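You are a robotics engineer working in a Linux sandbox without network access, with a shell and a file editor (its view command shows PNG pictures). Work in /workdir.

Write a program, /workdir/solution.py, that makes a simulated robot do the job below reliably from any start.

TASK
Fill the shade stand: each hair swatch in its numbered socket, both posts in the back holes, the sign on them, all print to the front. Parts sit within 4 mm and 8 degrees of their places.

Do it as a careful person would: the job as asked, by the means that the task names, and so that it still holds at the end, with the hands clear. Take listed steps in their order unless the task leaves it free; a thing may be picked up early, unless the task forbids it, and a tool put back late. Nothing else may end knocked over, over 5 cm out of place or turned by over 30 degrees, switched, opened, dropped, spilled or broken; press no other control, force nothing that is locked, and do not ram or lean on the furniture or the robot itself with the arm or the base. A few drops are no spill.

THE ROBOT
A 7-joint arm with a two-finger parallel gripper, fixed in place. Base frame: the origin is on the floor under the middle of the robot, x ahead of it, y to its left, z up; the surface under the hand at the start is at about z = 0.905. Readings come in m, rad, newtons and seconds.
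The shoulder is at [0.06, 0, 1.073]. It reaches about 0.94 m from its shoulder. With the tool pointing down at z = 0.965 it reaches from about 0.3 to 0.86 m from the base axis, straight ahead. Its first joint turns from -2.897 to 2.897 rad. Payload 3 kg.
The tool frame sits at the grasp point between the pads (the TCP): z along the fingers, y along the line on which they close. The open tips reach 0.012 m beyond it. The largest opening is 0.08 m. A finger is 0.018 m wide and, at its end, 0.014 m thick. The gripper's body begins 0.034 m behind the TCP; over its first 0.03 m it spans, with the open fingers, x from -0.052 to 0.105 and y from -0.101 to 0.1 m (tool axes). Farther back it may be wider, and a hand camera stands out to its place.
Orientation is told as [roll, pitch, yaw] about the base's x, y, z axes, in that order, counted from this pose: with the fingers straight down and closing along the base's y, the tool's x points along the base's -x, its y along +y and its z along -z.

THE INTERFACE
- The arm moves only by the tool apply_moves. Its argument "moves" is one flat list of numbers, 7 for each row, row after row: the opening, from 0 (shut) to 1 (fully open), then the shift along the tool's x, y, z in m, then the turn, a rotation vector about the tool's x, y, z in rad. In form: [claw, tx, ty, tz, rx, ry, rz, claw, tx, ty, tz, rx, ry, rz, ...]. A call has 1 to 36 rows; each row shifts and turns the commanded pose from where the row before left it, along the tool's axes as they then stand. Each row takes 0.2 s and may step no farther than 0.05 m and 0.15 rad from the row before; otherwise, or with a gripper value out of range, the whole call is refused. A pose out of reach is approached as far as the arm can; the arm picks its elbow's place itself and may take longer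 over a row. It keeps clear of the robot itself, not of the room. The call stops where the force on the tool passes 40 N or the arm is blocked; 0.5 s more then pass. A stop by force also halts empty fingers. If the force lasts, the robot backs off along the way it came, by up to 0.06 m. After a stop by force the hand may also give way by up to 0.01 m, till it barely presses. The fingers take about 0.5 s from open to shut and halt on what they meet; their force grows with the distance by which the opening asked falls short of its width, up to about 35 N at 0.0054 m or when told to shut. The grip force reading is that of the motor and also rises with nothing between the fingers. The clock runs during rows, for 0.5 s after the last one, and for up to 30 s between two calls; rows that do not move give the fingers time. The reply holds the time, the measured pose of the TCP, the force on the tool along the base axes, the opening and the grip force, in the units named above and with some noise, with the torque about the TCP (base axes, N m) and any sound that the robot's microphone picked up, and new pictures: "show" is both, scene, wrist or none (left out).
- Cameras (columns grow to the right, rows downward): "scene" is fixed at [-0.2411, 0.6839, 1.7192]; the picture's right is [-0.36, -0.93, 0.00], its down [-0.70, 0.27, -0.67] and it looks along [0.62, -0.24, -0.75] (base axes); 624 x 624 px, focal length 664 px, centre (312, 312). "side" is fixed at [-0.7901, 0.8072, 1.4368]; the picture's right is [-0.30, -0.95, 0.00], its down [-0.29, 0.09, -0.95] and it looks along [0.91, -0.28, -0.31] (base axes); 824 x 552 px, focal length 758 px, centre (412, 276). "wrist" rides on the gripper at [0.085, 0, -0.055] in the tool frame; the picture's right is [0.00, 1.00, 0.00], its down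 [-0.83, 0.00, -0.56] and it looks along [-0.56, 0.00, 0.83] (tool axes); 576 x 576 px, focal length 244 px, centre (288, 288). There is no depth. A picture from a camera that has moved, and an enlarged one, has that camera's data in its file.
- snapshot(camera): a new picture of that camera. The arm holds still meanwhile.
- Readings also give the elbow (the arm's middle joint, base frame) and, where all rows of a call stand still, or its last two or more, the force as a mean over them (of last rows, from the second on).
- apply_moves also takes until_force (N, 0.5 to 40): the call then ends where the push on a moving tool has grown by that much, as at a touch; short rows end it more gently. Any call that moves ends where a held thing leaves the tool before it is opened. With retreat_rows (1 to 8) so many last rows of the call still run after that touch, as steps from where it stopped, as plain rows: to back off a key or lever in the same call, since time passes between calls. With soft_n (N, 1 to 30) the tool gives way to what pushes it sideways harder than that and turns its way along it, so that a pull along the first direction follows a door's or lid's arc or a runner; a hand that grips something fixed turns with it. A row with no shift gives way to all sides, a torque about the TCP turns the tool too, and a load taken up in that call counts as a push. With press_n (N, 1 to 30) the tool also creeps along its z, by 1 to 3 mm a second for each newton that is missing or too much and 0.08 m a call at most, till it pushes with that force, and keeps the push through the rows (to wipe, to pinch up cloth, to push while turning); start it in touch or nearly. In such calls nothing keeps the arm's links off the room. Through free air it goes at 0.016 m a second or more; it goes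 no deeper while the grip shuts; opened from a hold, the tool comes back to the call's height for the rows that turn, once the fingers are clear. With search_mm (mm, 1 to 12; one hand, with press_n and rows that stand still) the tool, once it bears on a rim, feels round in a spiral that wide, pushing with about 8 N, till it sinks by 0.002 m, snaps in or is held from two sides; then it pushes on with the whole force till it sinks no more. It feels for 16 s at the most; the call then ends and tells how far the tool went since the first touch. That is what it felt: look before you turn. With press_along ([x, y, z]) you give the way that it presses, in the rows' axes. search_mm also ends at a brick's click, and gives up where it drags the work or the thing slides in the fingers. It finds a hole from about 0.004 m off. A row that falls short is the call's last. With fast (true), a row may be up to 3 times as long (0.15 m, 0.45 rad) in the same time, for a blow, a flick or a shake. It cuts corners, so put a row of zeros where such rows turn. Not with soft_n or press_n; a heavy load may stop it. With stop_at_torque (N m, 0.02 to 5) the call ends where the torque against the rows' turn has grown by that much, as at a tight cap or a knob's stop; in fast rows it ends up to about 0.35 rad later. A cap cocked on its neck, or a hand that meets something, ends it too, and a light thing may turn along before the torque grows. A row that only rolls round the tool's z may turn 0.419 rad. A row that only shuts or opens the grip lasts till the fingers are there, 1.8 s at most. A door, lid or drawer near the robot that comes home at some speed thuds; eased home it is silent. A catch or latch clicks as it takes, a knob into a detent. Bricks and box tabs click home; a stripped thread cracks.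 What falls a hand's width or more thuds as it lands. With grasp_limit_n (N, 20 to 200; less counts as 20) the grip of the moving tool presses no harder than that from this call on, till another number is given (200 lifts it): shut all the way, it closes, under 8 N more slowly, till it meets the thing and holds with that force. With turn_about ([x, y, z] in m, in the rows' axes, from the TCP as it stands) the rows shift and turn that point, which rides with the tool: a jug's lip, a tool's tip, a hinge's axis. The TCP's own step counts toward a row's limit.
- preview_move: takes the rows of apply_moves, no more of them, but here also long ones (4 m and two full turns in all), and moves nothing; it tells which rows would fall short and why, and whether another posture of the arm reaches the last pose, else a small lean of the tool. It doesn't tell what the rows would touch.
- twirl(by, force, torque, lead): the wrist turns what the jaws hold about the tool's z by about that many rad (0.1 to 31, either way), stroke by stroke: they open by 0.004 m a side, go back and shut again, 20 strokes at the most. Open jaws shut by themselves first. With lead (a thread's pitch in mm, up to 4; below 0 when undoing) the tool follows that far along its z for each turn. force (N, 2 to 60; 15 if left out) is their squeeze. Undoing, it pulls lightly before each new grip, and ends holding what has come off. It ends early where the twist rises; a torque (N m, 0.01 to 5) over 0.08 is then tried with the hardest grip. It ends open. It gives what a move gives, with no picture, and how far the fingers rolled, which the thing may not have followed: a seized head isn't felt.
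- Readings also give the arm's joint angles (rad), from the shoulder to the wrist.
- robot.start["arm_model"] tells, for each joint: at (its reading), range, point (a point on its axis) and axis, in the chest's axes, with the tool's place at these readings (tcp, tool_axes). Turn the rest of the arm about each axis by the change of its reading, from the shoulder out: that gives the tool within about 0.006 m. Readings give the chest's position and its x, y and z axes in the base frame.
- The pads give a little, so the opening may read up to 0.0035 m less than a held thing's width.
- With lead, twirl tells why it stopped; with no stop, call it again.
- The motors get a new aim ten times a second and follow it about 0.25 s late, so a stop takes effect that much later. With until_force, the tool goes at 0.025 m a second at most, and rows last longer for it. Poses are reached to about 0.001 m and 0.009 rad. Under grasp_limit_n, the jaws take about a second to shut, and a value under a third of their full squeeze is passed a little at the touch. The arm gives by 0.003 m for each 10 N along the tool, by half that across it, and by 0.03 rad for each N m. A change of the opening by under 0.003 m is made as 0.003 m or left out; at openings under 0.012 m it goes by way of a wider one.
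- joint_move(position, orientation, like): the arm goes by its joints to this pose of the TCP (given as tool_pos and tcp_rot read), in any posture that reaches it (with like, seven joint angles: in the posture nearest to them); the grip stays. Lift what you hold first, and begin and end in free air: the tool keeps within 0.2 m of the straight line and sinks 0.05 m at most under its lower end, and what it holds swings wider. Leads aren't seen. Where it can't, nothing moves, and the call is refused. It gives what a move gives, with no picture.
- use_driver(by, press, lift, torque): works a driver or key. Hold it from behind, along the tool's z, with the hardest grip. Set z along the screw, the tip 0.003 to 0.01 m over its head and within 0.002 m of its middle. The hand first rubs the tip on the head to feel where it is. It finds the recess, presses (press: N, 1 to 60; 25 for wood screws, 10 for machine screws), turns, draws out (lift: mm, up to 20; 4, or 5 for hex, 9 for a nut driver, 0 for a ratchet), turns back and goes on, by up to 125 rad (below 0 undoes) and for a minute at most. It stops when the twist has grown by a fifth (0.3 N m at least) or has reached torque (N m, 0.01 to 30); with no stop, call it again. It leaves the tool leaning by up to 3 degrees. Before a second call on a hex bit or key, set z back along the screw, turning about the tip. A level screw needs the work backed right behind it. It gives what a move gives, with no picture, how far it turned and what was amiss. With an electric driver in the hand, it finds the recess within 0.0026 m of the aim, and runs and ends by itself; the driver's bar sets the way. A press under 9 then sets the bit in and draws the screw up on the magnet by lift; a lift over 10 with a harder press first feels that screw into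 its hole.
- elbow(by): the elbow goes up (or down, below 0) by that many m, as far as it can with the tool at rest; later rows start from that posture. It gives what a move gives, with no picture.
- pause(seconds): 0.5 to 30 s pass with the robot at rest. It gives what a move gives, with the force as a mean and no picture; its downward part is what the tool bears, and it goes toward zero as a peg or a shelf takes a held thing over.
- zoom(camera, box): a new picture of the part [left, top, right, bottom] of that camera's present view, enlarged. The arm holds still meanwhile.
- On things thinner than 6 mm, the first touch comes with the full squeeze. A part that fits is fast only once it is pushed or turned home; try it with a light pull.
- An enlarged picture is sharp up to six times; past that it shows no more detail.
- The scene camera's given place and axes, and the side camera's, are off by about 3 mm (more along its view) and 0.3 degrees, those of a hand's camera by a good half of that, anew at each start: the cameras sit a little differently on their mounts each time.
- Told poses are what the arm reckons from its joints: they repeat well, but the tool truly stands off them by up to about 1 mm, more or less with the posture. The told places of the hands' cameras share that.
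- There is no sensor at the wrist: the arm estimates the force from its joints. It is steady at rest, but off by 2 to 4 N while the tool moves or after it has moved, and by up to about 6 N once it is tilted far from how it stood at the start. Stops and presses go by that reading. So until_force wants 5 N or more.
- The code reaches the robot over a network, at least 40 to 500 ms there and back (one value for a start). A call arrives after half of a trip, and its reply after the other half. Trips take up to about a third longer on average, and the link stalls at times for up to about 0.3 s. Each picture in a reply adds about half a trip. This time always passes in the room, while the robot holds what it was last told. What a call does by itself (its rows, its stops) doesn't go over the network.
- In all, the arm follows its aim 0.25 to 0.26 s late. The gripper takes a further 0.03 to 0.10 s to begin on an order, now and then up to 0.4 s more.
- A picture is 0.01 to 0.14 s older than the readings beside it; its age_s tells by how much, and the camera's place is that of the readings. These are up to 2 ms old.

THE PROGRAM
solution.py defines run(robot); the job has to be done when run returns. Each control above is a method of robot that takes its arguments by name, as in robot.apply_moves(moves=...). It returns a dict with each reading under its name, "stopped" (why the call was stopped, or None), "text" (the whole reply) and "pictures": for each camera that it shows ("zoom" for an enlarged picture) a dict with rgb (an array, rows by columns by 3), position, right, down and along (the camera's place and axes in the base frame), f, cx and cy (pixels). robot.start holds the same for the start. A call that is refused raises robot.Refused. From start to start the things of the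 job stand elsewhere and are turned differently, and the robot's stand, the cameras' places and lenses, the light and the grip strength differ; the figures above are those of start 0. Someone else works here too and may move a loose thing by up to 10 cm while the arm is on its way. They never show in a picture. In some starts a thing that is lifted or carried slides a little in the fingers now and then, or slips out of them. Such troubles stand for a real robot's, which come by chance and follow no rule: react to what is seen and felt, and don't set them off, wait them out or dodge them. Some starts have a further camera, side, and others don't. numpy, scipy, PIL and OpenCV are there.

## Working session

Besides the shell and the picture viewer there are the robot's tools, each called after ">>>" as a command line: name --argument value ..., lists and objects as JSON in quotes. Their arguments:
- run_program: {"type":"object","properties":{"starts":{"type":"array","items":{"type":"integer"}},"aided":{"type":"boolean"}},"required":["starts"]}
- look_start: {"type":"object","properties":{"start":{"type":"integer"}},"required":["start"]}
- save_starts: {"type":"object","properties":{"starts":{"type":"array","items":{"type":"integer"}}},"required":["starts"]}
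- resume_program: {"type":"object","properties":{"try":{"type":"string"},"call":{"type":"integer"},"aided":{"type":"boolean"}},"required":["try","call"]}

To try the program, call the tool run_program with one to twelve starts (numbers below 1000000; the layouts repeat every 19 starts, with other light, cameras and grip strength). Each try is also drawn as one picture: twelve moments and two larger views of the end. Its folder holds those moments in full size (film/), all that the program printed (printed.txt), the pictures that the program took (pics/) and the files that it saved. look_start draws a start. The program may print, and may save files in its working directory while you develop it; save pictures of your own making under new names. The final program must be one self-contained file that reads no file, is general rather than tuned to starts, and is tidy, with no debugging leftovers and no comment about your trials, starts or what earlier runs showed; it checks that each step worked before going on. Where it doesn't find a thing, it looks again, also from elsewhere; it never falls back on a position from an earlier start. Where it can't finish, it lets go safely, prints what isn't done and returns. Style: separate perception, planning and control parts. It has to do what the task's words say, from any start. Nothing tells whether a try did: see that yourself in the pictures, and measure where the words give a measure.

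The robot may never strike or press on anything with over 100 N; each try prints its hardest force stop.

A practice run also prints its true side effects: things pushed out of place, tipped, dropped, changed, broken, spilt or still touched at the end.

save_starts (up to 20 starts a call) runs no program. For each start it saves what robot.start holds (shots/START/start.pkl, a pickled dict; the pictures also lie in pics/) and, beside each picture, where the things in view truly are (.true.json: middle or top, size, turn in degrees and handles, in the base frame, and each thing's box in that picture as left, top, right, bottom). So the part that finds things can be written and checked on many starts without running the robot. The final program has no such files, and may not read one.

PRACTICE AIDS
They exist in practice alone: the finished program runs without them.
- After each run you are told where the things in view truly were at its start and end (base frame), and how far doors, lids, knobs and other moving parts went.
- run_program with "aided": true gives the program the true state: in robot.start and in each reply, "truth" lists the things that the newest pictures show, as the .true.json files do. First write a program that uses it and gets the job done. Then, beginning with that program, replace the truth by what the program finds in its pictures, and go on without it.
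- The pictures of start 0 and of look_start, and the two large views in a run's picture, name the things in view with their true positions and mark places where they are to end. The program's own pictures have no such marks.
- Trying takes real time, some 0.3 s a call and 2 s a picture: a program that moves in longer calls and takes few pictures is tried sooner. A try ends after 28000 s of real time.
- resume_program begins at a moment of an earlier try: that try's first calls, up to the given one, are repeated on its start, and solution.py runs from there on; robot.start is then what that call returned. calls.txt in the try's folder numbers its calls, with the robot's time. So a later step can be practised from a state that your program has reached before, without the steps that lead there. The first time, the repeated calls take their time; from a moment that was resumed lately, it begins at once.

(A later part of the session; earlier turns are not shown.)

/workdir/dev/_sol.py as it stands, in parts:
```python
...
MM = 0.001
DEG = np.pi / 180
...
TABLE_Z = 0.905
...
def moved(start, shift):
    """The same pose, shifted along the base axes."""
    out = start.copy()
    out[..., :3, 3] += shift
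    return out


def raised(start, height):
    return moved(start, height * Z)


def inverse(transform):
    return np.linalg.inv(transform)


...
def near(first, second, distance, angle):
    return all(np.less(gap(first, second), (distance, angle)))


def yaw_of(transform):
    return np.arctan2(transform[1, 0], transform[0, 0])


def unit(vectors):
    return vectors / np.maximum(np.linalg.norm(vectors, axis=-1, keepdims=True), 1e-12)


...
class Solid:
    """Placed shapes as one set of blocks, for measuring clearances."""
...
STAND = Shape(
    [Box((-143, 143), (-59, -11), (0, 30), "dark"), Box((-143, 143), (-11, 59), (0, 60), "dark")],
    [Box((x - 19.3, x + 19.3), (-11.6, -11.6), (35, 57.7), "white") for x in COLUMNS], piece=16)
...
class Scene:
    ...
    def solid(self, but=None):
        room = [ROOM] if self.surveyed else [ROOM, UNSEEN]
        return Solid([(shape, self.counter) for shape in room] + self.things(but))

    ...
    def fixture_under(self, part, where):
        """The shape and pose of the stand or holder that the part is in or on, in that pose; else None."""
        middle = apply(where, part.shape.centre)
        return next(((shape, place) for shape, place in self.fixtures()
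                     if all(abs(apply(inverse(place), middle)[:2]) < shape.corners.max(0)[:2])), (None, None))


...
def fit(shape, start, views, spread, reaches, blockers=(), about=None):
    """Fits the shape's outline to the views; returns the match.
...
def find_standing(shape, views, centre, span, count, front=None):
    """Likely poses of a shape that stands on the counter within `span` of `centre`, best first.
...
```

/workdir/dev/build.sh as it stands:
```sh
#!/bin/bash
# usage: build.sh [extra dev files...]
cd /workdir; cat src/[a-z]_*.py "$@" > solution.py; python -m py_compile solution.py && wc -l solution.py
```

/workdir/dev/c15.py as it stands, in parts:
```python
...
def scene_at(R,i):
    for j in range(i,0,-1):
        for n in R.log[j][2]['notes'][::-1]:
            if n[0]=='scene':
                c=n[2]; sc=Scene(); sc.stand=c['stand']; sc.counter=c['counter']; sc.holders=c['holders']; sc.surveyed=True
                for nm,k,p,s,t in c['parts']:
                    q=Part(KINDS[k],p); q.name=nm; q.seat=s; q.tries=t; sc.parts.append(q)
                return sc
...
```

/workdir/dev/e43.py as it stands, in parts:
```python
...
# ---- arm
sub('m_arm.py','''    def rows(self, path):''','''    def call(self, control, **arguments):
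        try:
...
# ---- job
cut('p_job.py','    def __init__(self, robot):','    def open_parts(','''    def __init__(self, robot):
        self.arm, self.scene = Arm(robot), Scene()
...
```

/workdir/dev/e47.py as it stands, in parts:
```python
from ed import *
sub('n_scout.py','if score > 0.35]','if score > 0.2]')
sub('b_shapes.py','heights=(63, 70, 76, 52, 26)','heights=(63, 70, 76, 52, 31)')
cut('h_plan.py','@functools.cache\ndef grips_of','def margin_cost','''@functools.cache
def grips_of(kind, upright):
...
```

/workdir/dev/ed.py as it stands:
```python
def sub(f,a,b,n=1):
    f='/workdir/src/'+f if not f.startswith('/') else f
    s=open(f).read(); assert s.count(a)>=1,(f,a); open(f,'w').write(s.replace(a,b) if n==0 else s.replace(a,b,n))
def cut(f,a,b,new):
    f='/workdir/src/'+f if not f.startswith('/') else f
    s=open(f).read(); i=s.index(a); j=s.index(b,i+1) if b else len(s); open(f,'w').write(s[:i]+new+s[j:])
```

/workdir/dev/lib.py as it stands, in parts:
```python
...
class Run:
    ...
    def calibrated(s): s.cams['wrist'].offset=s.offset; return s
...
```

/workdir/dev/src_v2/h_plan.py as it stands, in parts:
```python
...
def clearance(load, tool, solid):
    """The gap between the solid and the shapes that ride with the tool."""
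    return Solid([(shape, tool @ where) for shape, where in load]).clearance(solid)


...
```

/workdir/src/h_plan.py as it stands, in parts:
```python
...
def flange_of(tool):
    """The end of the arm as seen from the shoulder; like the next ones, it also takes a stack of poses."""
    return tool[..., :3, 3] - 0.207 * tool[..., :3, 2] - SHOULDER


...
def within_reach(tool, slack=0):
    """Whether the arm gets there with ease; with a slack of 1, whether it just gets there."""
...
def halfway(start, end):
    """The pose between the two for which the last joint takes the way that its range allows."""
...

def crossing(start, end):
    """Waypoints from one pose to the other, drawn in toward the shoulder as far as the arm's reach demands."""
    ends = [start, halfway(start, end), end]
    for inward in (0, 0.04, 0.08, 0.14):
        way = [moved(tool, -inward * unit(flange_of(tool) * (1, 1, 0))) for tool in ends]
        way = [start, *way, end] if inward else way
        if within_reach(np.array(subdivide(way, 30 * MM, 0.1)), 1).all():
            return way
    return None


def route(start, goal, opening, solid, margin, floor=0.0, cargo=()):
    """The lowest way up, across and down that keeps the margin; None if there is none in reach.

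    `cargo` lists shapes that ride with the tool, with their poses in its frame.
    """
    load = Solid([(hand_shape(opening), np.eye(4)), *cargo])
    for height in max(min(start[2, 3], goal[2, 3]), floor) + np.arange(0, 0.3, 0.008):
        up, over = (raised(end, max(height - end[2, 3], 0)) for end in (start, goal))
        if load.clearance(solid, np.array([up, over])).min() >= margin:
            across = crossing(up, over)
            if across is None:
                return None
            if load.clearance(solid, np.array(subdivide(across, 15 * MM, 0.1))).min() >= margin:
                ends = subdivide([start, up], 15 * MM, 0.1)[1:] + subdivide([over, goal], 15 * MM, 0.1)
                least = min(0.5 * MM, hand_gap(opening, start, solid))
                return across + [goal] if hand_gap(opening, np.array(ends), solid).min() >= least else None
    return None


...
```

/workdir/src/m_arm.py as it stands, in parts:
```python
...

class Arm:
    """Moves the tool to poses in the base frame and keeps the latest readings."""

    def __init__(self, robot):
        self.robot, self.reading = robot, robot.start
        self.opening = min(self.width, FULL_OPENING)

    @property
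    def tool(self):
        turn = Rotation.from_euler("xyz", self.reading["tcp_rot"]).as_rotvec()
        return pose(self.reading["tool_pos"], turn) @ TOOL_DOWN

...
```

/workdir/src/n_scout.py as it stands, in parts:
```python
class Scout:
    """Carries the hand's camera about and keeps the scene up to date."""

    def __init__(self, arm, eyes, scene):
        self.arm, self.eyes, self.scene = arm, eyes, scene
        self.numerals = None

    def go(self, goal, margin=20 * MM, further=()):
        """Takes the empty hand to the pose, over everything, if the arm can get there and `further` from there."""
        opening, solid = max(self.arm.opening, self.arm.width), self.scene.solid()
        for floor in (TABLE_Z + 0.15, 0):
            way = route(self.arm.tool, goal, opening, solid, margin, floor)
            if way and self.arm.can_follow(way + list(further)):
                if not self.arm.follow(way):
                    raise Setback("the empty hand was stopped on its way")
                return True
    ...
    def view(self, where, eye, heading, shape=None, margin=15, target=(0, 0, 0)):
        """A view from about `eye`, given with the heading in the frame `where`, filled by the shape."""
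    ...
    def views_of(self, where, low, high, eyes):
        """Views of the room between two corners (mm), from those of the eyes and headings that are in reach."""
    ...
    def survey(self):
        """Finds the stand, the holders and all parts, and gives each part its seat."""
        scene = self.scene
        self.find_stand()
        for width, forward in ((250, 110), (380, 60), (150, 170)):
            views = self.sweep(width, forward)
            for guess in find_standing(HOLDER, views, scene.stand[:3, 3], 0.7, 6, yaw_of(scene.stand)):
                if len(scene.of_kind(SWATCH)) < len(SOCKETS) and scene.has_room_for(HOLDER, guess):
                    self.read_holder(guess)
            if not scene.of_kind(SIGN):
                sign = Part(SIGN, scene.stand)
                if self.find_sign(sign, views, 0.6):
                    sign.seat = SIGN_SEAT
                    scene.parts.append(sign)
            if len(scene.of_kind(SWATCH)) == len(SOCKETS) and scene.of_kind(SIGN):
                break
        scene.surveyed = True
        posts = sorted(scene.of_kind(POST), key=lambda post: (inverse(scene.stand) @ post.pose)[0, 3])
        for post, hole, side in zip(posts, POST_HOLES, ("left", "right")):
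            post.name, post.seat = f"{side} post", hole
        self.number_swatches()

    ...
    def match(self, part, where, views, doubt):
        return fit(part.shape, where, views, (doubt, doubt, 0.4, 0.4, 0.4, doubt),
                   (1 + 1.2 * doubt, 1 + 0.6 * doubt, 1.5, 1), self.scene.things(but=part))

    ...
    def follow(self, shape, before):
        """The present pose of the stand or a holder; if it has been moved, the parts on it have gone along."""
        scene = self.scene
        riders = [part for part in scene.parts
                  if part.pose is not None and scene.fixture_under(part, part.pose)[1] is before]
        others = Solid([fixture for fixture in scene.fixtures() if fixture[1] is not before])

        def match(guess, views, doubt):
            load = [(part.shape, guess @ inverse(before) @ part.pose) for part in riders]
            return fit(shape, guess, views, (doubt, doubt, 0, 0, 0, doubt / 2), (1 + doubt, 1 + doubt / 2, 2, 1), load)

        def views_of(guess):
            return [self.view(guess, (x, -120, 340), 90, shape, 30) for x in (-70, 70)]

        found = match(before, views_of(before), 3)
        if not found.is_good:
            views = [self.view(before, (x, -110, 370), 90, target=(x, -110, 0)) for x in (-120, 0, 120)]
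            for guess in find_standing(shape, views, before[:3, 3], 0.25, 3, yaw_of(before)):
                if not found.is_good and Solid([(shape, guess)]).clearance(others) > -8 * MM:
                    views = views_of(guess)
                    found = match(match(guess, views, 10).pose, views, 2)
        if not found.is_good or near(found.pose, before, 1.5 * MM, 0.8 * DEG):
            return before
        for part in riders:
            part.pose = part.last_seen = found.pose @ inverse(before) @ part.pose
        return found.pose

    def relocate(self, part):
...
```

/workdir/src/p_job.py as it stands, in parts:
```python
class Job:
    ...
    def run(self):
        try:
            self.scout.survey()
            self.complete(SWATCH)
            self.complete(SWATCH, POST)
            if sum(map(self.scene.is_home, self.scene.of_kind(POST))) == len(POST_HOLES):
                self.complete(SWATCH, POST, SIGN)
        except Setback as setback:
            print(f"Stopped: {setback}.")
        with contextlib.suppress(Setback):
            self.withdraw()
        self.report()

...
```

View /workdir/v/a.png

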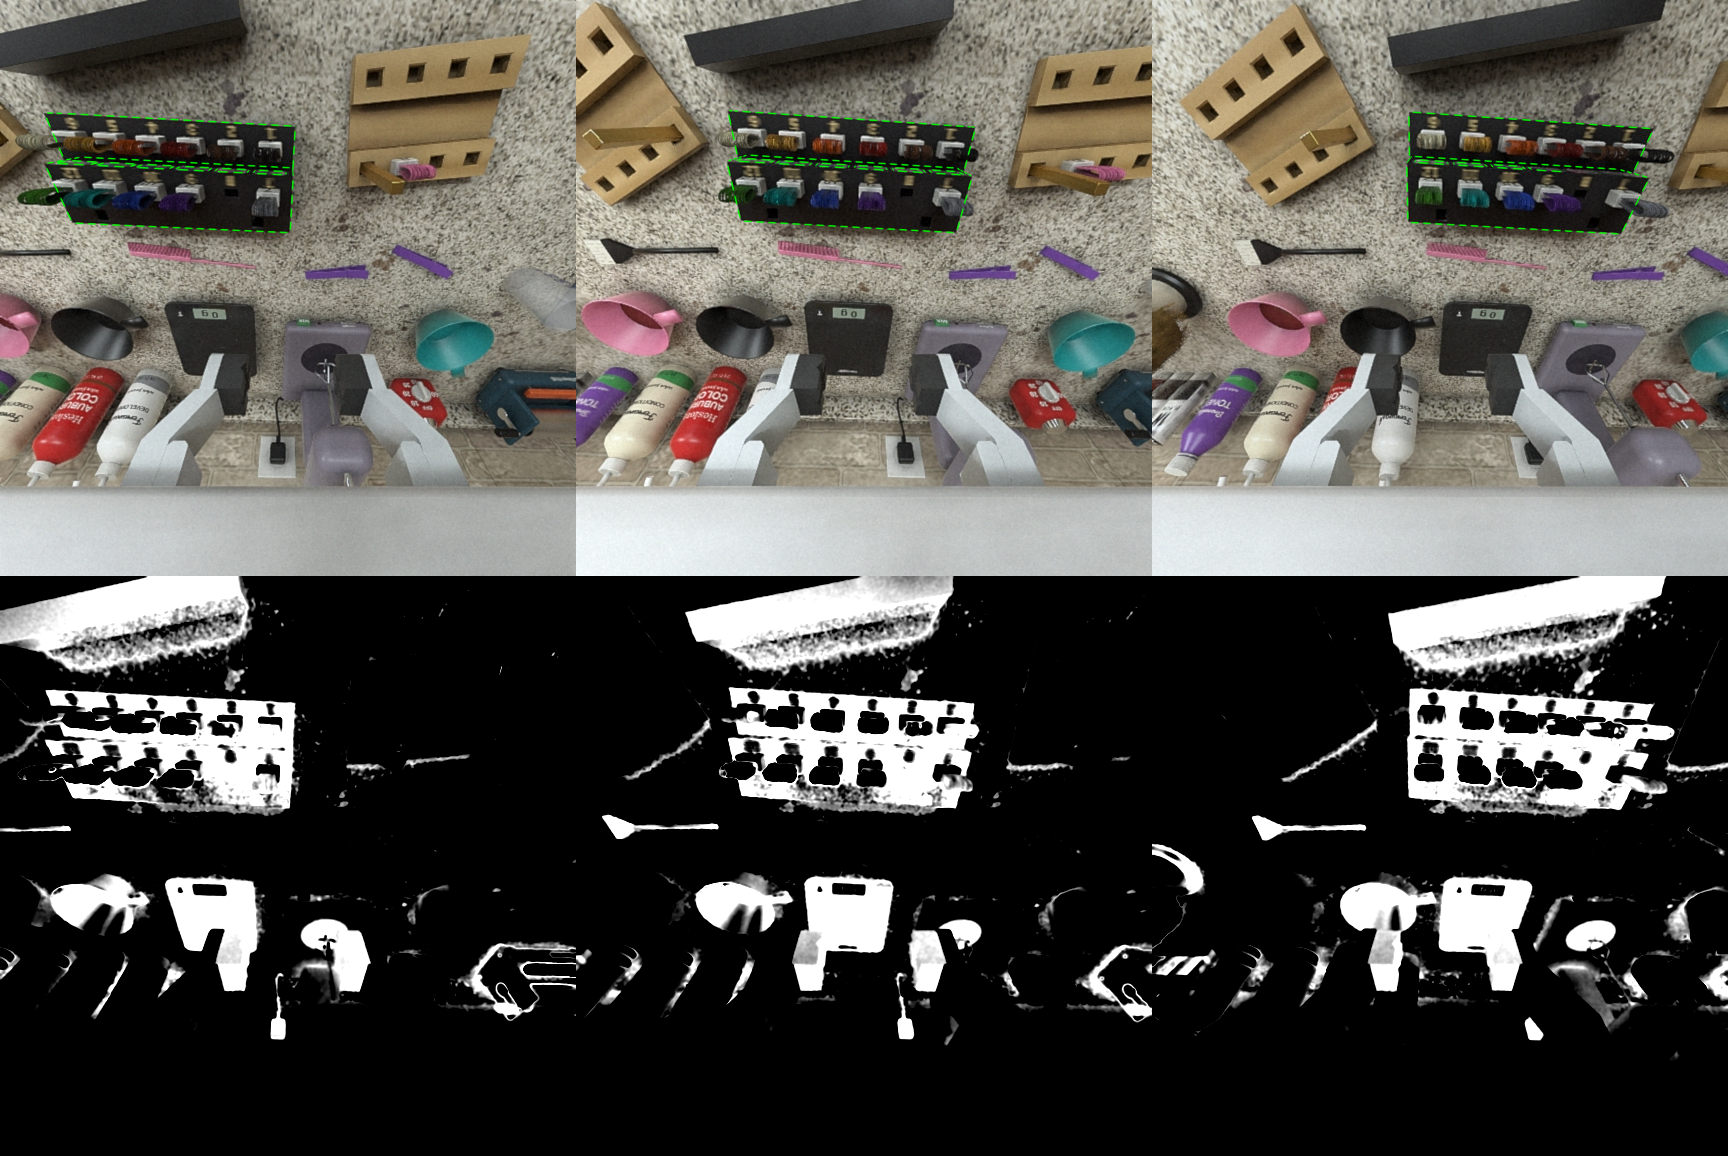

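```bash
cd /workdir/dev; cat > e50.py <<'EOF'
from ed import *
sub('h_plan.py','''def crossing(start, end):
    """Waypoints from one pose to the other, drawn in toward the shoulder as far as the arm's reach demands."""
    ends = [start, halfway(start, end), end]
    for inward in (0, 0.04, 0.08, 0.14):
        way = [moved(tool, -inward * unit(flange_of(tool) * (1, 1, 0))) for tool in ends]
''','''def drawn_in(tool, distance):
    return moved(tool, -distance * unit(flange_of(tool) * (1, 1, 0)))


def eased(tool):
    """The pose, drawn in toward the shoulder as far as the arm's reach demands."""
    options = (drawn_in(tool, distance) for distance in np.arange(0, 0.1, 0.01))
    return next((option for option in options if within_reach(option, 1)), tool)


def crossing(start, end):
    """Waypoints from one pose to the other that stay within the arm's reach; None if there are none."""
    ends = [start, halfway(start, end), end]
    for inward in (0, 0.04, 0.08, 0.14):
        way = [drawn_in(tool, inward) for tool in ends]
''')
sub('h_plan.py','''        up, over = (raised(end, max(height - end[2, 3], 0)) for end in (start, goal))
''','''        up, over = (raised(end, max(height - end[2, 3], 0)) for end in (start, goal))
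        up = up if cargo else eased(up)
''')
cut('n_scout.py','''        found = match(before, views_of(before), 3)''','''        for part in riders:''','''        found = match(before, views_of(before), 3)
        if not found.is_good:
            views = [self.view(before, (x, -110, 370), 90, target=(x, -110, 0)) for x in (-120, 0, 120)]
            guesses = [match(guess, views, 12)
                       for guess in find_standing(shape, views, before[:3, 3], 0.14, 8, yaw_of(before))
                       if Solid([(shape, guess)]).clearance(others) > -12 * MM]
            for guess in sorted(guesses, key=merit, reverse=True)[:3]:
                if not found.is_good:
                    views = views_of(guess.pose)
                    found = match(match(guess.pose, views, 8).pose, views, 2)
        if not found.is_good or near(found.pose, before, 1.5 * MM, 0.8 * DEG):
            return before
''')
sub('m_arm.py','''class Arm:''','''class Impasse(Exception):
    """There is no use in going on."""


class Arm:''')
sub('n_scout.py','''    """Carries the hand's camera about and keeps the scene up to date."""

    def __init__(self, arm, eyes, scene):
        self.arm, self.eyes, self.scene = arm, eyes, scene
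        self.numerals = None
''','''    """Carries the hand's camera about and keeps the scene up to date."""

    def __init__(self, arm, eyes, scene):
        self.arm, self.eyes, self.scene = arm, eyes, scene
        self.numerals = None
        self.searches_left = 24
''')
sub('n_scout.py','''        scene = self.scene
        self.go(raised(self.arm.tool, max(TABLE_Z + 0.25''','''        scene = self.scene
        if not self.searches_left:
            raise Impasse("too many steps went wrong")
        self.searches_left -= 1
        self.go(raised(self.arm.tool, max(TABLE_Z + 0.25''')
sub('p_job.py','''        except Setback as setback:
            print(f"Stopped: {setback}.")''','''        except (Setback, Impasse) as reason:
            print(f"Stopped: {reason}.")''')
EOF
python e50.py; cat > d2.py <<'EOF'
from c15 import *
R=Run('018_start0'); T=R.tool(173); sc=scene_at(R,173); solid=sc.solid()
print(route(T,R.tool(0),0.036,solid,0.02,TABLE_Z+.15) is not None)
R=Run('018_start6').calibrated(); sc=scene_at(R,520); true=R.stand; before=sc.stand
riders=[p for p in sc.parts if p.pose is not None and sc.fixture_under(p,p.pose)[1] is before]
for ids in ((524,527,530),):
    views=[R.view(i) for i in ids]; t0=time.time()
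    for g in find_standing(STAND,views,before[:3,3],0.14,8,yaw_of(before)):
        load=[(p.shape,g@inverse(before)@p.pose) for p in riders]
        m=fit(STAND,g,views,(12,12,0,0,0,6),(13,7,2,1),load)
        print((inverse(true)@g)[:2,3]/MM, round(yaw_of(inverse(true)@g)/DEG),'->',(inverse(true)@m.pose)[:2,3]/MM,round(yaw_of(inverse(true)@m.pose)/DEG,1),round(m.share,2),round(m.weakest,2))
    print(time.time()-t0)
EOF
python d2.py
```

```text
True
[2.292 2.766] 0 -> [ 0.076 -0.109] -0.0 0.91 0.8
[ -3.143 254.232] 55 -> [ -4.296 261.178] 56.6 0.2 0.15
[ 0.828 26.621] 1 -> [ 0.076 21.289] -0.4 0.37 0.31
[ 20.405 236.115] -4 -> [ 14.421 240.166] -7.6 0.3 0.15
[  -9.372 -153.083] 9 -> [  -7.456 -154.812] 7.1 0.38 0.3
[-45.288  27.479] 2 -> [-42.257  23.08 ] 0.8 0.32 0.25
[-30.319 254.312] -28 -> [-31.562 260.177] -25.8 0.33 0.21
[ -6.355 236.973] 34 -> [ -8.024 242.393] 34.7 0.21 0.15
12.214444160461426
```

```bash
cd /workdir/dev; ./build.sh dev/hook.py dev/trace.py dev/disturb.py
```

```text
2066 solution.py
```

>>> run_program --starts '[0,6,11]' --aided true

```text
start 0: the program ran to its end; ended at 1454 s after 867 calls; force stops 0; side effects: none; picture: runs/020_start0/film.png
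truly, at the start (base frame, m): black hair swatch middle [0.605, 0.218, 0.952], turned -45.0 degrees; brown hair swatch middle [0.186, 0.662, 0.952], turned -31.0 degrees; red hair swatch middle [0.637, 0.313, 0.952], turned -45.0 degrees; orange hair swatch middle [0.194, 0.762, 0.952], turned -31.0 degrees; gold hair swatch middle [0.11, 0.707, 0.952], turned -31.0 degrees; cream hair swatch middle [0.574, 0.249, 0.952], turned -45.0 degrees; grey hair swatch middle [0.232, 0.74, 0.952], turned -31.0 degrees; pink hair swatch middle [0.636, 0.187, 0.952], turned -45.0 degrees; purple hair swatch middle [0.224, 0.64, 0.952], turned -31.0 degrees; blue hair swatch middle [0.543, 0.28, 0.952], turned -45.0 degrees; teal hair swatch middle [0.668, 0.282, 0.952], turned -45.0 degrees; green hair swatch middle [0.148, 0.685, 0.952], turned -31.0 degrees; gold sign post middle [0.156, 0.785, 0.972], turned -31.0 degrees; gold sign post middle [0.7, 0.251, 0.972], turned -45.0 degrees; black shade sign middle [0.319, 0.477, 0.93], turned -40.0 degrees; wooden swatch holder middle [0.621, 0.266, 0.916], turned -45.0 degrees
truly, at the end (base frame, m): black hair swatch middle [0.339, 0.572, 0.96], turned -45.0 degrees; brown hair swatch middle [0.371, 0.54, 0.96], turned -45.0 degrees; red hair swatch middle [0.404, 0.507, 0.96], turned -45.0 degrees; orange hair swatch middle [0.437, 0.475, 0.96], turned -45.0 degrees; gold hair swatch middle [0.469, 0.443, 0.96], turned -45.0 degrees; cream hair swatch middle [0.501, 0.41, 0.96], turned -45.0 degrees; grey hair swatch middle [0.372, 0.606, 0.99], turned -45.0 degrees; pink hair swatch middle [0.404, 0.573, 0.99], turned -45.0 degrees; purple hair swatch middle [0.437, 0.54, 0.99], turned -45.0 degrees; blue hair swatch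 middle [0.47, 0.508, 0.99], turned -45.0 degrees; teal hair swatch middle [0.502, 0.476, 0.99], turned -45.0 degrees; green hair swatch middle [0.535, 0.443, 0.99], turned -45.0 degrees; gold sign post middle [0.408, 0.62, 1.003], turned 45.0 degrees; gold sign post middle [0.549, 0.478, 1.003], turned 135.0 degrees; black shade sign middle [0.478, 0.549, 1.071], turned -45.0 degrees; wooden swatch holder middle [0.623, 0.266, 0.916], turned -46.0 degrees
truly, parts that move: first purple clip jaw turns from 0 (shut) to 28 (open) degrees: -0 at the start, -0 to -0 on the way, -0 at the end
61 MOVED holder 1 [-81.  11.] 3
swatch 2: something is not where it should be; looking again.
   103 153 found swatch 2 [-286.  -81.   48.] tilt 2 true [-287.  -80.   47.] 0
   153 swatch 2 home 0s
184 SLID swatch 3 14.0
swatch 3: there is no way to carry it; looking again.
   208 232 found swatch 3 [279.  -5.  47.] tilt 0 true [279.  -6.  47.] 0
   232 swatch 3 home 0s
257 MOVED stand 1 [25. 63.] -1
266 SLID swatch 4 6.5
swatch 4: something is not where it should be; looking again.
   294 333 found swatch 4 [281.  -5.  47.] tilt 0 true [280.  -4.  47.] 0
   333 swatch 4 home 0s
434 MOVED holder 0 [18. -4.] -11
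swatch 10: it is not where it was; looking again.
   449 487 found swatch 10 [236. -93.  47.] tilt 0 true [235. -93.  47.] 0
   487 swatch 10 home 0s
536 MOVED sign 1 [-69. -37.] -6
left post: it slipped out of the fingers; looking again.
   552 600 found left post [-247.   24.   66.] tilt 21 true [-248.   23.   65.] 21
   700 left post slot 1s
   733 left post home 0s
sign: it is not where it was; looking again.
   792 834 found sign [ -62. -116.   25.] tilt 0 true [ -62. -117.   25.] 0
   834 sign home 0s
The stand is filled.
cpu 133.6 calls 869

start 6: the program ran to its end; ended at 1254 s after 800 calls; force stops 0; side effects: none; picture: runs/020_start6/film.png
truly, at the start (base frame, m): black hair swatch middle [0.602, 0.052, 0.952], turned -16.0 degrees; brown hair swatch middle [0.138, 0.451, 0.952], turned -37.0 degrees; red hair swatch middle [0.584, 0.15, 0.952], turned -16.0 degrees; orange hair swatch middle [0.158, 0.549, 0.952], turned -37.0 degrees; gold hair swatch middle [0.068, 0.505, 0.952], turned -37.0 degrees; cream hair swatch middle [0.559, 0.064, 0.952], turned -16.0 degrees; grey hair swatch middle [0.193, 0.523, 0.952], turned -37.0 degrees; pink hair swatch middle [0.644, 0.04, 0.952], turned -16.0 degrees; purple hair swatch middle [0.173, 0.425, 0.952], turned -37.0 degrees; blue hair swatch middle [0.517, 0.076, 0.952], turned -16.0 degrees; teal hair swatch middle [0.626, 0.138, 0.952], turned -16.0 degrees; green hair swatch middle [0.103, 0.478, 0.952], turned -37.0 degrees; gold sign post middle [0.123, 0.576, 0.972], turned -37.0 degrees; gold sign post middle [0.668, 0.126, 0.972], turned -16.0 degrees; black shade sign middle [0.345, 0.224, 0.93], turned -34.0 degrees; wooden swatch holder middle [0.593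, 0.101, 0.916], turned -16.0 degrees
truly, at the end (base frame, m): black hair swatch middle [0.303, 0.396, 0.96], turned -45.0 degrees; brown hair swatch middle [0.336, 0.363, 0.96], turned -44.0 degrees; red hair swatch middle [0.369, 0.331, 0.96], turned -44.0 degrees; orange hair swatch middle [0.4, 0.298, 0.96], turned -45.0 degrees; gold hair swatch middle [0.433, 0.265, 0.96], turned -45.0 degrees; cream hair swatch middle [0.466, 0.233, 0.96], turned -45.0 degrees; grey hair swatch middle [0.336, 0.429, 0.99], turned -45.0 degrees; pink hair swatch middle [0.369, 0.396, 0.99], turned -45.0 degrees; purple hair swatch middle [0.401, 0.364, 0.99], turned -45.0 degrees; blue hair swatch middle [0.434, 0.331, 0.99], turned -45.0 degrees; teal hair swatch middle [0.466, 0.298, 0.99], turned -45.0 degrees; green hair swatch middle [0.499, 0.266, 0.99], turned -45.0 degrees; gold sign post middle [0.372, 0.443, 1.003], turned 135.0 degrees; gold sign post middle [0.514, 0.301, 1.003], turned -45.0 degrees; black shade sign middle [0.442, 0.372, 1.071], turned -45.0 degrees; wooden swatch holder middle [0.594, 0.101, 0.916], turned -16.0 degrees
truly, parts that move: second purple clip jaw turns from 0 (shut) to 28 (open) degrees: -0 at the start, -0 to -0 on the way, -0 at the end; first purple clip jaw turns from 0 (shut) to 28 (open) degrees: -0 at the start, -0 to -0 on the way, -0 at the end
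106 MOVED stand 1 [ 7. 34.] 6
116 SLID swatch 3 3.7
swatch 3: something is not where it should be; looking again.
   145 186 found swatch 3 [256.  -9.  47.] tilt 0 true [256.  -9.  47.] 0
   186 swatch 3 home 0s
194 SLID swatch 3 6.6
273 SLID swatch 7 9.4
347 MOVED holder 1 [ 10. -22.] 9
swatch 12: it is not where it was; looking again.
   364 404 found swatch 12 [-315. -118.   47.] tilt 0 true [-315. -118.   47.] 0
   404 swatch 12 home 0s
452 MOVED sign 0 [ 31. -47.] -3
525 MOVED holder 1 [-82. -34.] 14
534 SLID swatch 8 11.9
Inspection: no place to look from is in reach.
left post: it is not where it was; looking again.
   604 644 found left post [-238.  -17.   67.] tilt 0 true [-239.  -17.   67.] 0
   644 left post home 0s
674 SLID right post 12.1
sign: it is not where it was; looking again.
   711 757 found sign [  36. -127.   25.] tilt 0 true [  36. -127.   25.] 0
   757 sign home 0s
765 SLID sign 4.2
The stand is filled.
cpu 111.6 calls 802

start 11: the program ran to its end; ended at 1037 s after 760 calls; force stops 0; side effects: none; picture: runs/020_start11/film.png
truly, at the start (base frame, m): black hair swatch middle [0.55, 0.112, 0.952], turned -71.0 degrees; brown hair swatch middle [0.199, 0.55, 0.952], turned -37.0 degrees; red hair swatch middle [0.621, 0.183, 0.952], turned -71.0 degrees; orange hair swatch middle [0.218, 0.648, 0.952], turned -37.0 degrees; gold hair swatch middle [0.129, 0.602, 0.952], turned -37.0 degrees; cream hair swatch middle [0.536, 0.154, 0.952], turned -71.0 degrees; grey hair swatch middle [0.253, 0.622, 0.952], turned -37.0 degrees; pink hair swatch middle [0.565, 0.071, 0.952], turned -71.0 degrees; purple hair swatch middle [0.235, 0.523, 0.952], turned -37.0 degrees; blue hair swatch middle [0.522, 0.196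, 0.952], turned -71.0 degrees; teal hair swatch middle [0.636, 0.142, 0.952], turned -71.0 degrees; green hair swatch middle [0.164, 0.576, 0.952], turned -37.0 degrees; gold sign post middle [0.183, 0.674, 0.972], turned -37.0 degrees; gold sign post middle [0.65, 0.1, 0.972], turned -71.0 degrees; black shade sign middle [0.316, 0.333, 0.93], turned -38.0 degrees; black shade stand middle [0.409, 0.409, 0.935], turned -45.0 degrees
truly, at the end (base frame, m): black hair swatch middle [0.303, 0.467, 0.96], turned -45.0 degrees; brown hair swatch middle [0.336, 0.434, 0.96], turned -45.0 degrees; red hair swatch middle [0.368, 0.401, 0.96], turned -45.0 degrees; orange hair swatch middle [0.401, 0.369, 0.96], turned -45.0 degrees; gold hair swatch middle [0.433, 0.336, 0.96], turned -45.0 degrees; cream hair swatch middle [0.466, 0.304, 0.96], turned -45.0 degrees; grey hair swatch middle [0.336, 0.5, 0.99], turned -45.0 degrees; pink hair swatch middle [0.369, 0.467, 0.99], turned -45.0 degrees; purple hair swatch middle [0.401, 0.434, 0.99], turned -45.0 degrees; blue hair swatch middle [0.434, 0.402, 0.99], turned -45.0 degrees; teal hair swatch middle [0.466, 0.369, 0.99], turned -45.0 degrees; green hair swatch middle [0.499, 0.336, 0.99], turned -45.0 degrees; gold sign post middle [0.372, 0.514, 1.003], turned -45.0 degrees; gold sign post middle [0.513, 0.373, 1.003], turned 45.0 degrees; black shade sign middle [0.443, 0.444, 1.071], turned -45.0 degrees; black shade stand middle [0.409, 0.409, 0.935], turned -45.0 degrees
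65 SLID swatch 1 3.4
99 SLID swatch 2 14.0
swatch 2: there is no way to carry it; looking again.
   127 150 found swatch 2 [-249.  -50.   47.] tilt 0 true [-248.  -49.   47.] 0
   150 swatch 2 home 0s
225 SLID swatch 6 7.9
283 SLID swatch 9 11.5
371 SLID left post 2.6
386 MOVED sign 1 [-45. -67.] 7
410 MOVED holder 0 [-26. -71.] -1
swatch 11: it is not where it was; looking again.
   425 466 found swatch 11 [349. -30.  47.] tilt 0 true [350. -28.  47.] 0
   466 swatch 11 home 0s
489 MOVED stand 0 [ -2. -37.] 7
499 SLID right post 2.2
515 MOVED holder 0 [ 22. -30.] -8
swatch 8: it is not where it was; looking again.
   530 587 found swatch 8 [ 349. -130.   47.] tilt 0 true [ 350. -129.   47.] 0
   587 swatch 8 home 0s
648 SLID right post 6.4
sign: it is not where it was; looking again.
   685 728 found sign [ -13. -120.   25.] tilt 0 true [ -12. -119.   25.] 0
   728 sign home 0s
The stand is filled.
cpu 118.7 calls 762
```

```bash
cd /workdir/dev; ./build.sh
```

```text
1968 solution.py
```

```bash
cd /workdir/dev; python tl.py 020_start6 545 606 | cut -c1-190
```

```text
545 put/insert/feel_slide/move 12  [-54.1  12.1 141.2] lean 0 w 10.9 F 2 
546 put/insert/feel_slide/move 19 {'until_force': 8} [-55.8  12.6 123. ] lean 0 w 10.9 F 3 stopped in row 12: the force on the tool changed by as much as was asked; the commanded pose now li
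547 put/insert/feel_slide/move 4  [-56.2  12.4 137.1] lean 0 w 10.9 F 2 
548 put/insert/move 4 {'until_force': 10} [-68.5  12.  133.2] lean 0 w 10.9 F 1 
549 put/insert/aim zoom
      fit aim [-0.1 -0.7  1.1] [-0.3  0.   0.2] 1.0 at [-68.7  11.4  71.3]
550 put/insert/move 5 {'until_force': 10} [-69.   12.1 124.7] lean 0 w 10.9 F 1 
551 put/insert/move 1 {'until_force': 10} [-69.7  12.8 124.8] lean 0 w 10.9 F 2 
552 put/insert/move 1 {'until_force': 10} [-69.   12.1 124.8] lean 0 w 10.9 F 1 
553 put/insert/move 11 {'until_force': 15} [-68.2  12.4 107.5] lean 1 w 10.9 F 12 
554 put/insert/move 1 {'until_force': 15} [-69.   13.2 107.2] lean 1 w 10.9 F 25 
555 put/insert/move 1 {'until_force': 15} [-69.3  13.1 107. ] lean 1 w 10.9 F 33 
556 put/insert/press_down 10 {'press_n': 14} [-69.3  12.9 107. ] lean 1 w 10.9 F 13 
557 put/insert/press_down 1  [-69.2  12.1 106.7] lean 1 w 10.9 F 3 
558 put/release/back_off/set_opening 1  [-70.2  11.7 105.6] lean 1 w 27.8 F 3 
559 put/release/back_off 5  [-69.5  11.5 148. ] lean 1 w 27.8 F 3 
560 glance_at/glance snapshot
      fit glance [-0.   0.1  0.1] [ 0.  0. -0.] 0.7 at [-69.   12.1  44.1]
561 inspect/view/raise_elbow 0 {'by': 0.2} [-69.2  11.7 147.6] lean 1 w 27.8 F 3 
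562 preview would fall short: row 2, 3 (row 2: the arm would meet the robot's body; short by 0.018 m and 0.244 rad; anothe
563 preview would fall short: row 2, 3 (row 2: the arm would meet the robot's body; short by 0.018 m and 0.262 rad; anothe
564 preview would fall short: row 3, 4, 5 (row 3: the arm would meet the robot's body; short by 0.024 m and 0.384 rad; ano
565 preview would fall short: row 3, 4, 5 (row 3: the arm would meet the robot's body; short by 0.024 m and 0.384 rad; ano
566 preview would fall short: row 2, 3 (row 2: the arm would meet the robot's body; short by 0.034 m and 0.192 rad; anothe
567 preview would fall short: row 2, 3 (row 2: the arm would meet the robot's body; short by 0.036 m and 0.209 rad; anothe
568 preview would fall short: row 2, 3 (row 2: the arm would meet the robot's body; short by 0.022 m and 0.279 rad; anothe
569 preview would fall short: row 2, 3 (row 2: the arm would meet the robot's body; short by 0.021 m and 0.279 rad; anothe
570 preview would fall short: row 3, 4, 5 (row 3: the arm would meet the robot's body; short by 0.026 m and 0.332 rad; ano
571 preview would fall short: row 3, 4, 5 (row 3: the arm would meet the robot's body; short by 0.025 m and 0.332 rad; ano
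572 preview would fall short: row 3, 4, 5 (row 3: the arm would meet the robot's body; short by 0.03 m and 0.471 rad; anot
573 preview would fall short: row 3, 4, 5 (row 3: the arm would meet the robot's body; short by 0.031 m and 0.489 rad; ano
574 preview would fall short: row 2, 3 (row 2: the arm would meet the robot's body; short by 0.035 m and 0.192 rad; anothe
575 preview would fall short: row 2, 3 (row 2: the arm would meet the robot's body; short by 0.039 m and 0.209 rad; anothe
576 preview would fall short: row 2, 3 (row 2: the arm would meet the robot's body; short by 0.022 m and 0.262 rad; anothe
577 preview would fall short: row 2, 3 (row 2: the arm would meet the robot's body; short by 0.022 m and 0.279 rad; anothe
578 preview would fall short: row 3, 4, 5 (row 3: the arm would meet the robot's body; short by 0.027 m and 0.401 rad; ano
579 preview would fall short: row 3, 4, 5 (row 3: the arm would meet the robot's body; short by 0.027 m and 0.401 rad; ano
580 preview would fall short: row 2, 3 (row 2: the arm would meet the robot's body; short by 0.04 m and 0.209 rad; another
581 preview would fall short: row 2, 3 (row 2: the arm would meet the robot's body; short by 0.04 m and 0.209 rad; another
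582 preview would fall short: row 3, 4, 5 (row 3: the arm would meet the robot's body; short by 0.029 m and 0.349 rad; ano
583 preview would fall short: row 3, 4, 5 (row 3: the arm would meet the robot's body; short by 0.029 m and 0.349 rad; ano
584 preview would fall short: row 2, 3 (row 2: the arm would meet the robot's body; short by 0.031 m and 0.349 rad; anothe
585 preview would fall short: row 2, 3 (row 2: the arm would meet the robot's body; short by 0.031 m and 0.349 rad; anothe
586 confirm/view/raise_elbow 0 {'by': 0.2} [-69.4  11.6 147.8] lean 1 w 27.8 F 3 
588 confirm/view/go 23  [-341.1   22.   187. ] lean 0 w 27.8 F 1 
589 confirm/view zoom
      fit match [0.  0.1 0.1] [-0.1  0.  -0. ] 0.04 at [-329.7  -49.5    5.6]
590 confirm/measure/views_of/view/raise_elbow 0 {'by': 0.2} [-341.4   21.9  186.9] lean 0 w 27.8 F 2 
592 confirm/measure/views_of/view/go 10  [-408.8    5.4  257.1] lean 0 w 27.8 F 3 
593 confirm/measure/views_of/view zoom
594 confirm/measure/views_of/view/raise_elbow 0 {'by': 0.2} [-409.     5.2  257.5] lean 0 w 27.8 F 2 
596 confirm/measure/views_of/view/go 4  [-329.2  -84.9  256.9] lean 0 w 27.8 F 4 
597 confirm/measure/views_of/view zoom
599 confirm/measure/views_of/view/go 4  [-249.3    5.9  255.9] lean 0 w 27.8 F 4 
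600 confirm/measure/views_of/view zoom
602 confirm/measure/views_of/view/go 4  [-329.8   54.8  257.7] lean 0 w 27.8 F 2 
603 confirm/measure/views_of/view zoom
605 relocate/views_of/view/go 8  [-69.1 -33.9 285.8] lean 0 w 27.8 F 1 
606 relocate/views_of/view zoom
```

```bash
cd /workdir/dev; cat > d3.py <<'EOF'
from c15 import *
R=Run('020_start6')
for i in range(500,610):
    n,kw,r=R.log[i]
    if 'joint angles' in r and (n=='elbow' or i%6==0): print(i,n,np.array(r['joint angles']),np.array(r['elbow']), r['text'][:160] if n=='elbow' else '')
print(R.log[562][2]['text']); print(R.log[561][2]['text'])
print(R.log[0][2]['arm_model'])
import collections
for d in sorted(glob.glob('/workdir/runs/01[4-8]*')+glob.glob('/workdir/runs/02*')):
    if not os.path.exists(d+'/log.pkl'): continue
    log=pickle.load(open(d+'/log.pkl','rb'))
    j=np.array([l[2]['joint angles'] for l in log if 'joint angles' in l[2]])
    el=[(i,round(log[i][2]['joint angles'][2],2)) for i,l in enumerate(log) if l[0]=='elbow']
    print(os.path.basename(d),len(log),'j3 range',j[:,2].min(),j[:,2].max(),'elbow calls',len(el),'after>0.6:',sum(abs(e[1])>0.6 for e in el),'short previews',sum('would fall short' in l[2] for l in log if l[0]=='preview_move'))
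EOF
python d3.py
```

```text
504 apply_moves [ 1.019  0.363 -0.915  1.798  0.312  1.131 -1.269] [0.199 0.101 1.351] 
510 elbow [ 0.906  0.309 -0.784  1.772  0.244  1.159 -1.227] [0.199 0.084 1.356] time: 816.1
tool_pos: [0.6698, 0.1275, 1.069]
tcp_rot: [0.002, -0.007, 1.274]
contact_force: [-0.6, 2.2, 0.9]
torque: [-0.29, -0.01, 0.03]
width: 0.012
gripper_
516 apply_moves [ 1.072 -0.105 -0.73   2.269 -0.099  0.941  0.681] [ 0.122 -0.002  1.394] 
522 apply_moves [ 1.061 -0.07  -0.726  2.293 -0.075  0.892  0.658] [0.127 0.008 1.393] 
525 elbow [ 1.047 -0.131 -0.702  2.236 -0.11   1.007  0.684] [ 0.117 -0.008  1.395] time: 839.7
tool_pos: [0.5409, 0.1625, 1.0525]
tcp_rot: [-0.006, -0.007, -0.276]
contact_force: [0.1, 0.6, 0.7]
torque: [-0.15, -0.11, -0.13]
width: 0.0359
grip
534 apply_moves [ 1.943 -0.36  -1.712  1.813 -0.372  1.292 -2.541] [ 0.18  -0.084  1.365] 
535 elbow [ 2.286 -0.133 -2.168  1.827 -0.117  1.239 -2.716] [ 0.169 -0.022  1.38 ] time: 858.9
tool_pos: [0.6433, 0.0418, 1.1264]
tcp_rot: [0.0, 0.002, 2.869]
contact_force: [-0.6, 0.4, -0.3]
torque: [-0.08, 0.06, -0.05]
width: 0.0109
gripper_
540 apply_moves [ 2.534  0.592 -1.737  2.255  0.667  1.105 -1.946] [-0.029  0.161  1.343] 
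546 apply_moves [ 2.539  0.565 -1.768  2.251  0.634  1.105 -1.946] [-0.022  0.155  1.348] 
552 apply_moves [ 2.56   0.576 -1.768  2.246  0.641  1.114 -1.915] [-0.028  0.155  1.347] 
558 apply_moves [ 2.531  0.552 -1.716  2.271  0.651  1.063 -1.927] [-0.021  0.156  1.348] 
561 elbow [ 2.845  0.291 -1.997  2.243  0.321  1.045 -1.695] [0.026 0.089 1.385] time: 913.0
tool_pos: [0.3685, 0.3958, 1.0525]
tcp_rot: [0.001, -0.012, 2.362]
contact_force: [-1.6, 2.1, 0.7]
torque: [-0.46, -0.15, 0.0]
width: 0.0278
gripper
586 elbow [ 2.843  0.291 -1.995  2.243  0.323  1.045 -1.696] [0.026 0.089 1.385] time: 920.4
tool_pos: [0.3683, 0.3959, 1.0527]
tcp_rot: [0.001, -0.012, 2.362]
contact_force: [-1.6, 2.2, 0.9]
torque: [-0.47, -0.16, 0.0]
width: 0.0278
gripper
588 apply_moves [ 2.499  0.522 -1.349  1.77   0.527  1.292  1.438] [-0.031  0.168  1.338] 
590 elbow [ 2.246  0.281 -0.972  1.792  0.244  1.203  1.614] [0.031 0.146 1.364] time: 927.9
tool_pos: [0.1831, 0.5954, 1.0918]
tcp_rot: [-0.003, -0.002, -0.412]
contact_force: [-0.4, 1.6, -0.3]
torque: [-0.18, -0.03, -0.14]
width: 0.0278
gr
594 elbow [ 1.639  0.237 -0.194  1.531  0.047  1.375  0.66 ] [0.065 0.154 1.361] time: 933.0
tool_pos: [0.1235, 0.6314, 1.1624]
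tcp_rot: [0.003, -0.003, 0.782]
contact_force: [-2.0, 1.1, 0.0]
torque: [-0.23, -0.22, 0.01]
width: 0.0278
grippe
would fall short: row 2, 3 (row 2: the arm would meet the robot's body; short by 0.018 m and 0.244 rad; another posture of the arm reaches the last pose)
time: 913.0
tool_pos: [0.3685, 0.3958, 1.0525]
tcp_rot: [0.001, -0.012, 2.362]
contact_force: [-1.6, 2.1, 0.7]
torque: [-0.46, -0.15, 0.0]
width: 0.0278
gripper_force: 0.2
joint angles: [2.845, 0.291, -1.997, 2.243, 0.321, 1.045, -1.695]
elbow: [0.026, 0.0891, 1.385]
out of reach, approached as far as the arm can: row 1
chest position: [0.0002, 0.0001, 1.0731]
chest axes: [[1.0, 0.0, 0.0], [0.0, 1.0, 0.0], [0.0, 0.0, 1.0]]
{'at': [0.25779, -0.55589, 0.05742, 2.26282, 0.03089, 1.43553, 0.30264], 'range': [[-2.86234, 2.86234], [-1.72788, 1.72788], [-2.86234, 2.86234], [0.10472, 3.03687], [-2.86234, 2.86234], [-0.57596, 3.12414], [-3.64774, 2.07694]], 'point': [[0.06, 0.0, 0.0], [0.06, 0.0, 0.0], [-0.1012, -0.0425, 0.2684], [-0.0348, -0.0201, 0.3119], [0.3383, 0.099, 0.3412], [0.3383, 0.099, 0.3412], [0.4222, 0.1252, 0.234]], 'axis': [[0.0, 0.0, 1.0], [-0.2549, 0.967, 0.0], [-0.5103, -0.1345, 0.8494], [-0.3017, 0.9529, -0.0303], [0.9457, 0.2951, -0.1365], [-0.2978, 0.9546, 0.0003], [-0.0017, -0.0002, -1.0]], 'slides': [False, False, False, False, False, False, False], 'tcp': [0.422, 0.1251, 0.134], 'tool_axes': [[-1.0, 0.0003, 0.0017], [0.0003, 1.0, -0.0002], [-0.0017, -0.0002, -1.0]]}
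014_start1 565 j3 range -0.504 0.749 elbow calls 5 after>0.6: 4 short previews 0
014_start11 561 j3 range -0.876 0.738 elbow calls 13 after>0.6: 10 short previews 0
014_start13 680 j3 range -0.845 0.803 elbow calls 6 after>0.6: 4 short previews 0
014_start16 592 j3 range -0.939 0.962 elbow calls 15 after>0.6: 10 short previews 0
014_start2 510 j3 range -1.038 0.857 elbow calls 10 after>0.6: 8 short previews 0
014_start5 594 j3 range -0.627 0.295 elbow calls 1 after>0.6: 0 short previews 0
014_start8 595 j3 range -0.456 0.658 elbow calls 5 after>0.6: 4 short previews 0
014_start9 552 j3 range -0.588 0.635 elbow calls 0 after>0.6: 0 short previews 2
015_start3 57 j3 range -0.408 0.188 elbow calls 0 after>0.6: 0 short previews 0
015_start7 56 j3 range -0.529 0.038 elbow calls 0 after>0.6: 0 short previews 0
016_start3 697 j3 range -0.728 0.892 elbow calls 3 after>0.6: 2 short previews 0
016_start7 1380 j3 range -0.998 0.787 elbow calls 18 after>0.6: 11 short previews 111
017_start10 762 j3 range -1.016 0.836 elbow calls 14 after>0.6: 5 short previews 0
017_start12 853 j3 range -1.248 0.796 elbow calls 12 after>0.6: 5 short previews 0
017_start4 956 j3 range -0.792 0.901 elbow calls 17 after>0.6: 4 short previews 0
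018_start0 176 j3 range -0.412 0.508 elbow calls 0 after>0.6: 0 short previews 0
018_start6 5094 j3 range -1.379 1.126 elbow calls 101 after>0.6: 83 short previews 0
020_start0 869 j3 range -0.539 1.037 elbow calls 3 after>0.6: 1 short previews 0
020_start11 762 j3 range -0.846 0.876 elbow calls 9 after>0.6: 7 short previews 0
020_start6 802 j3 range -2.168 1.03 elbow calls 24 after>0.6: 17 short previews 24
```

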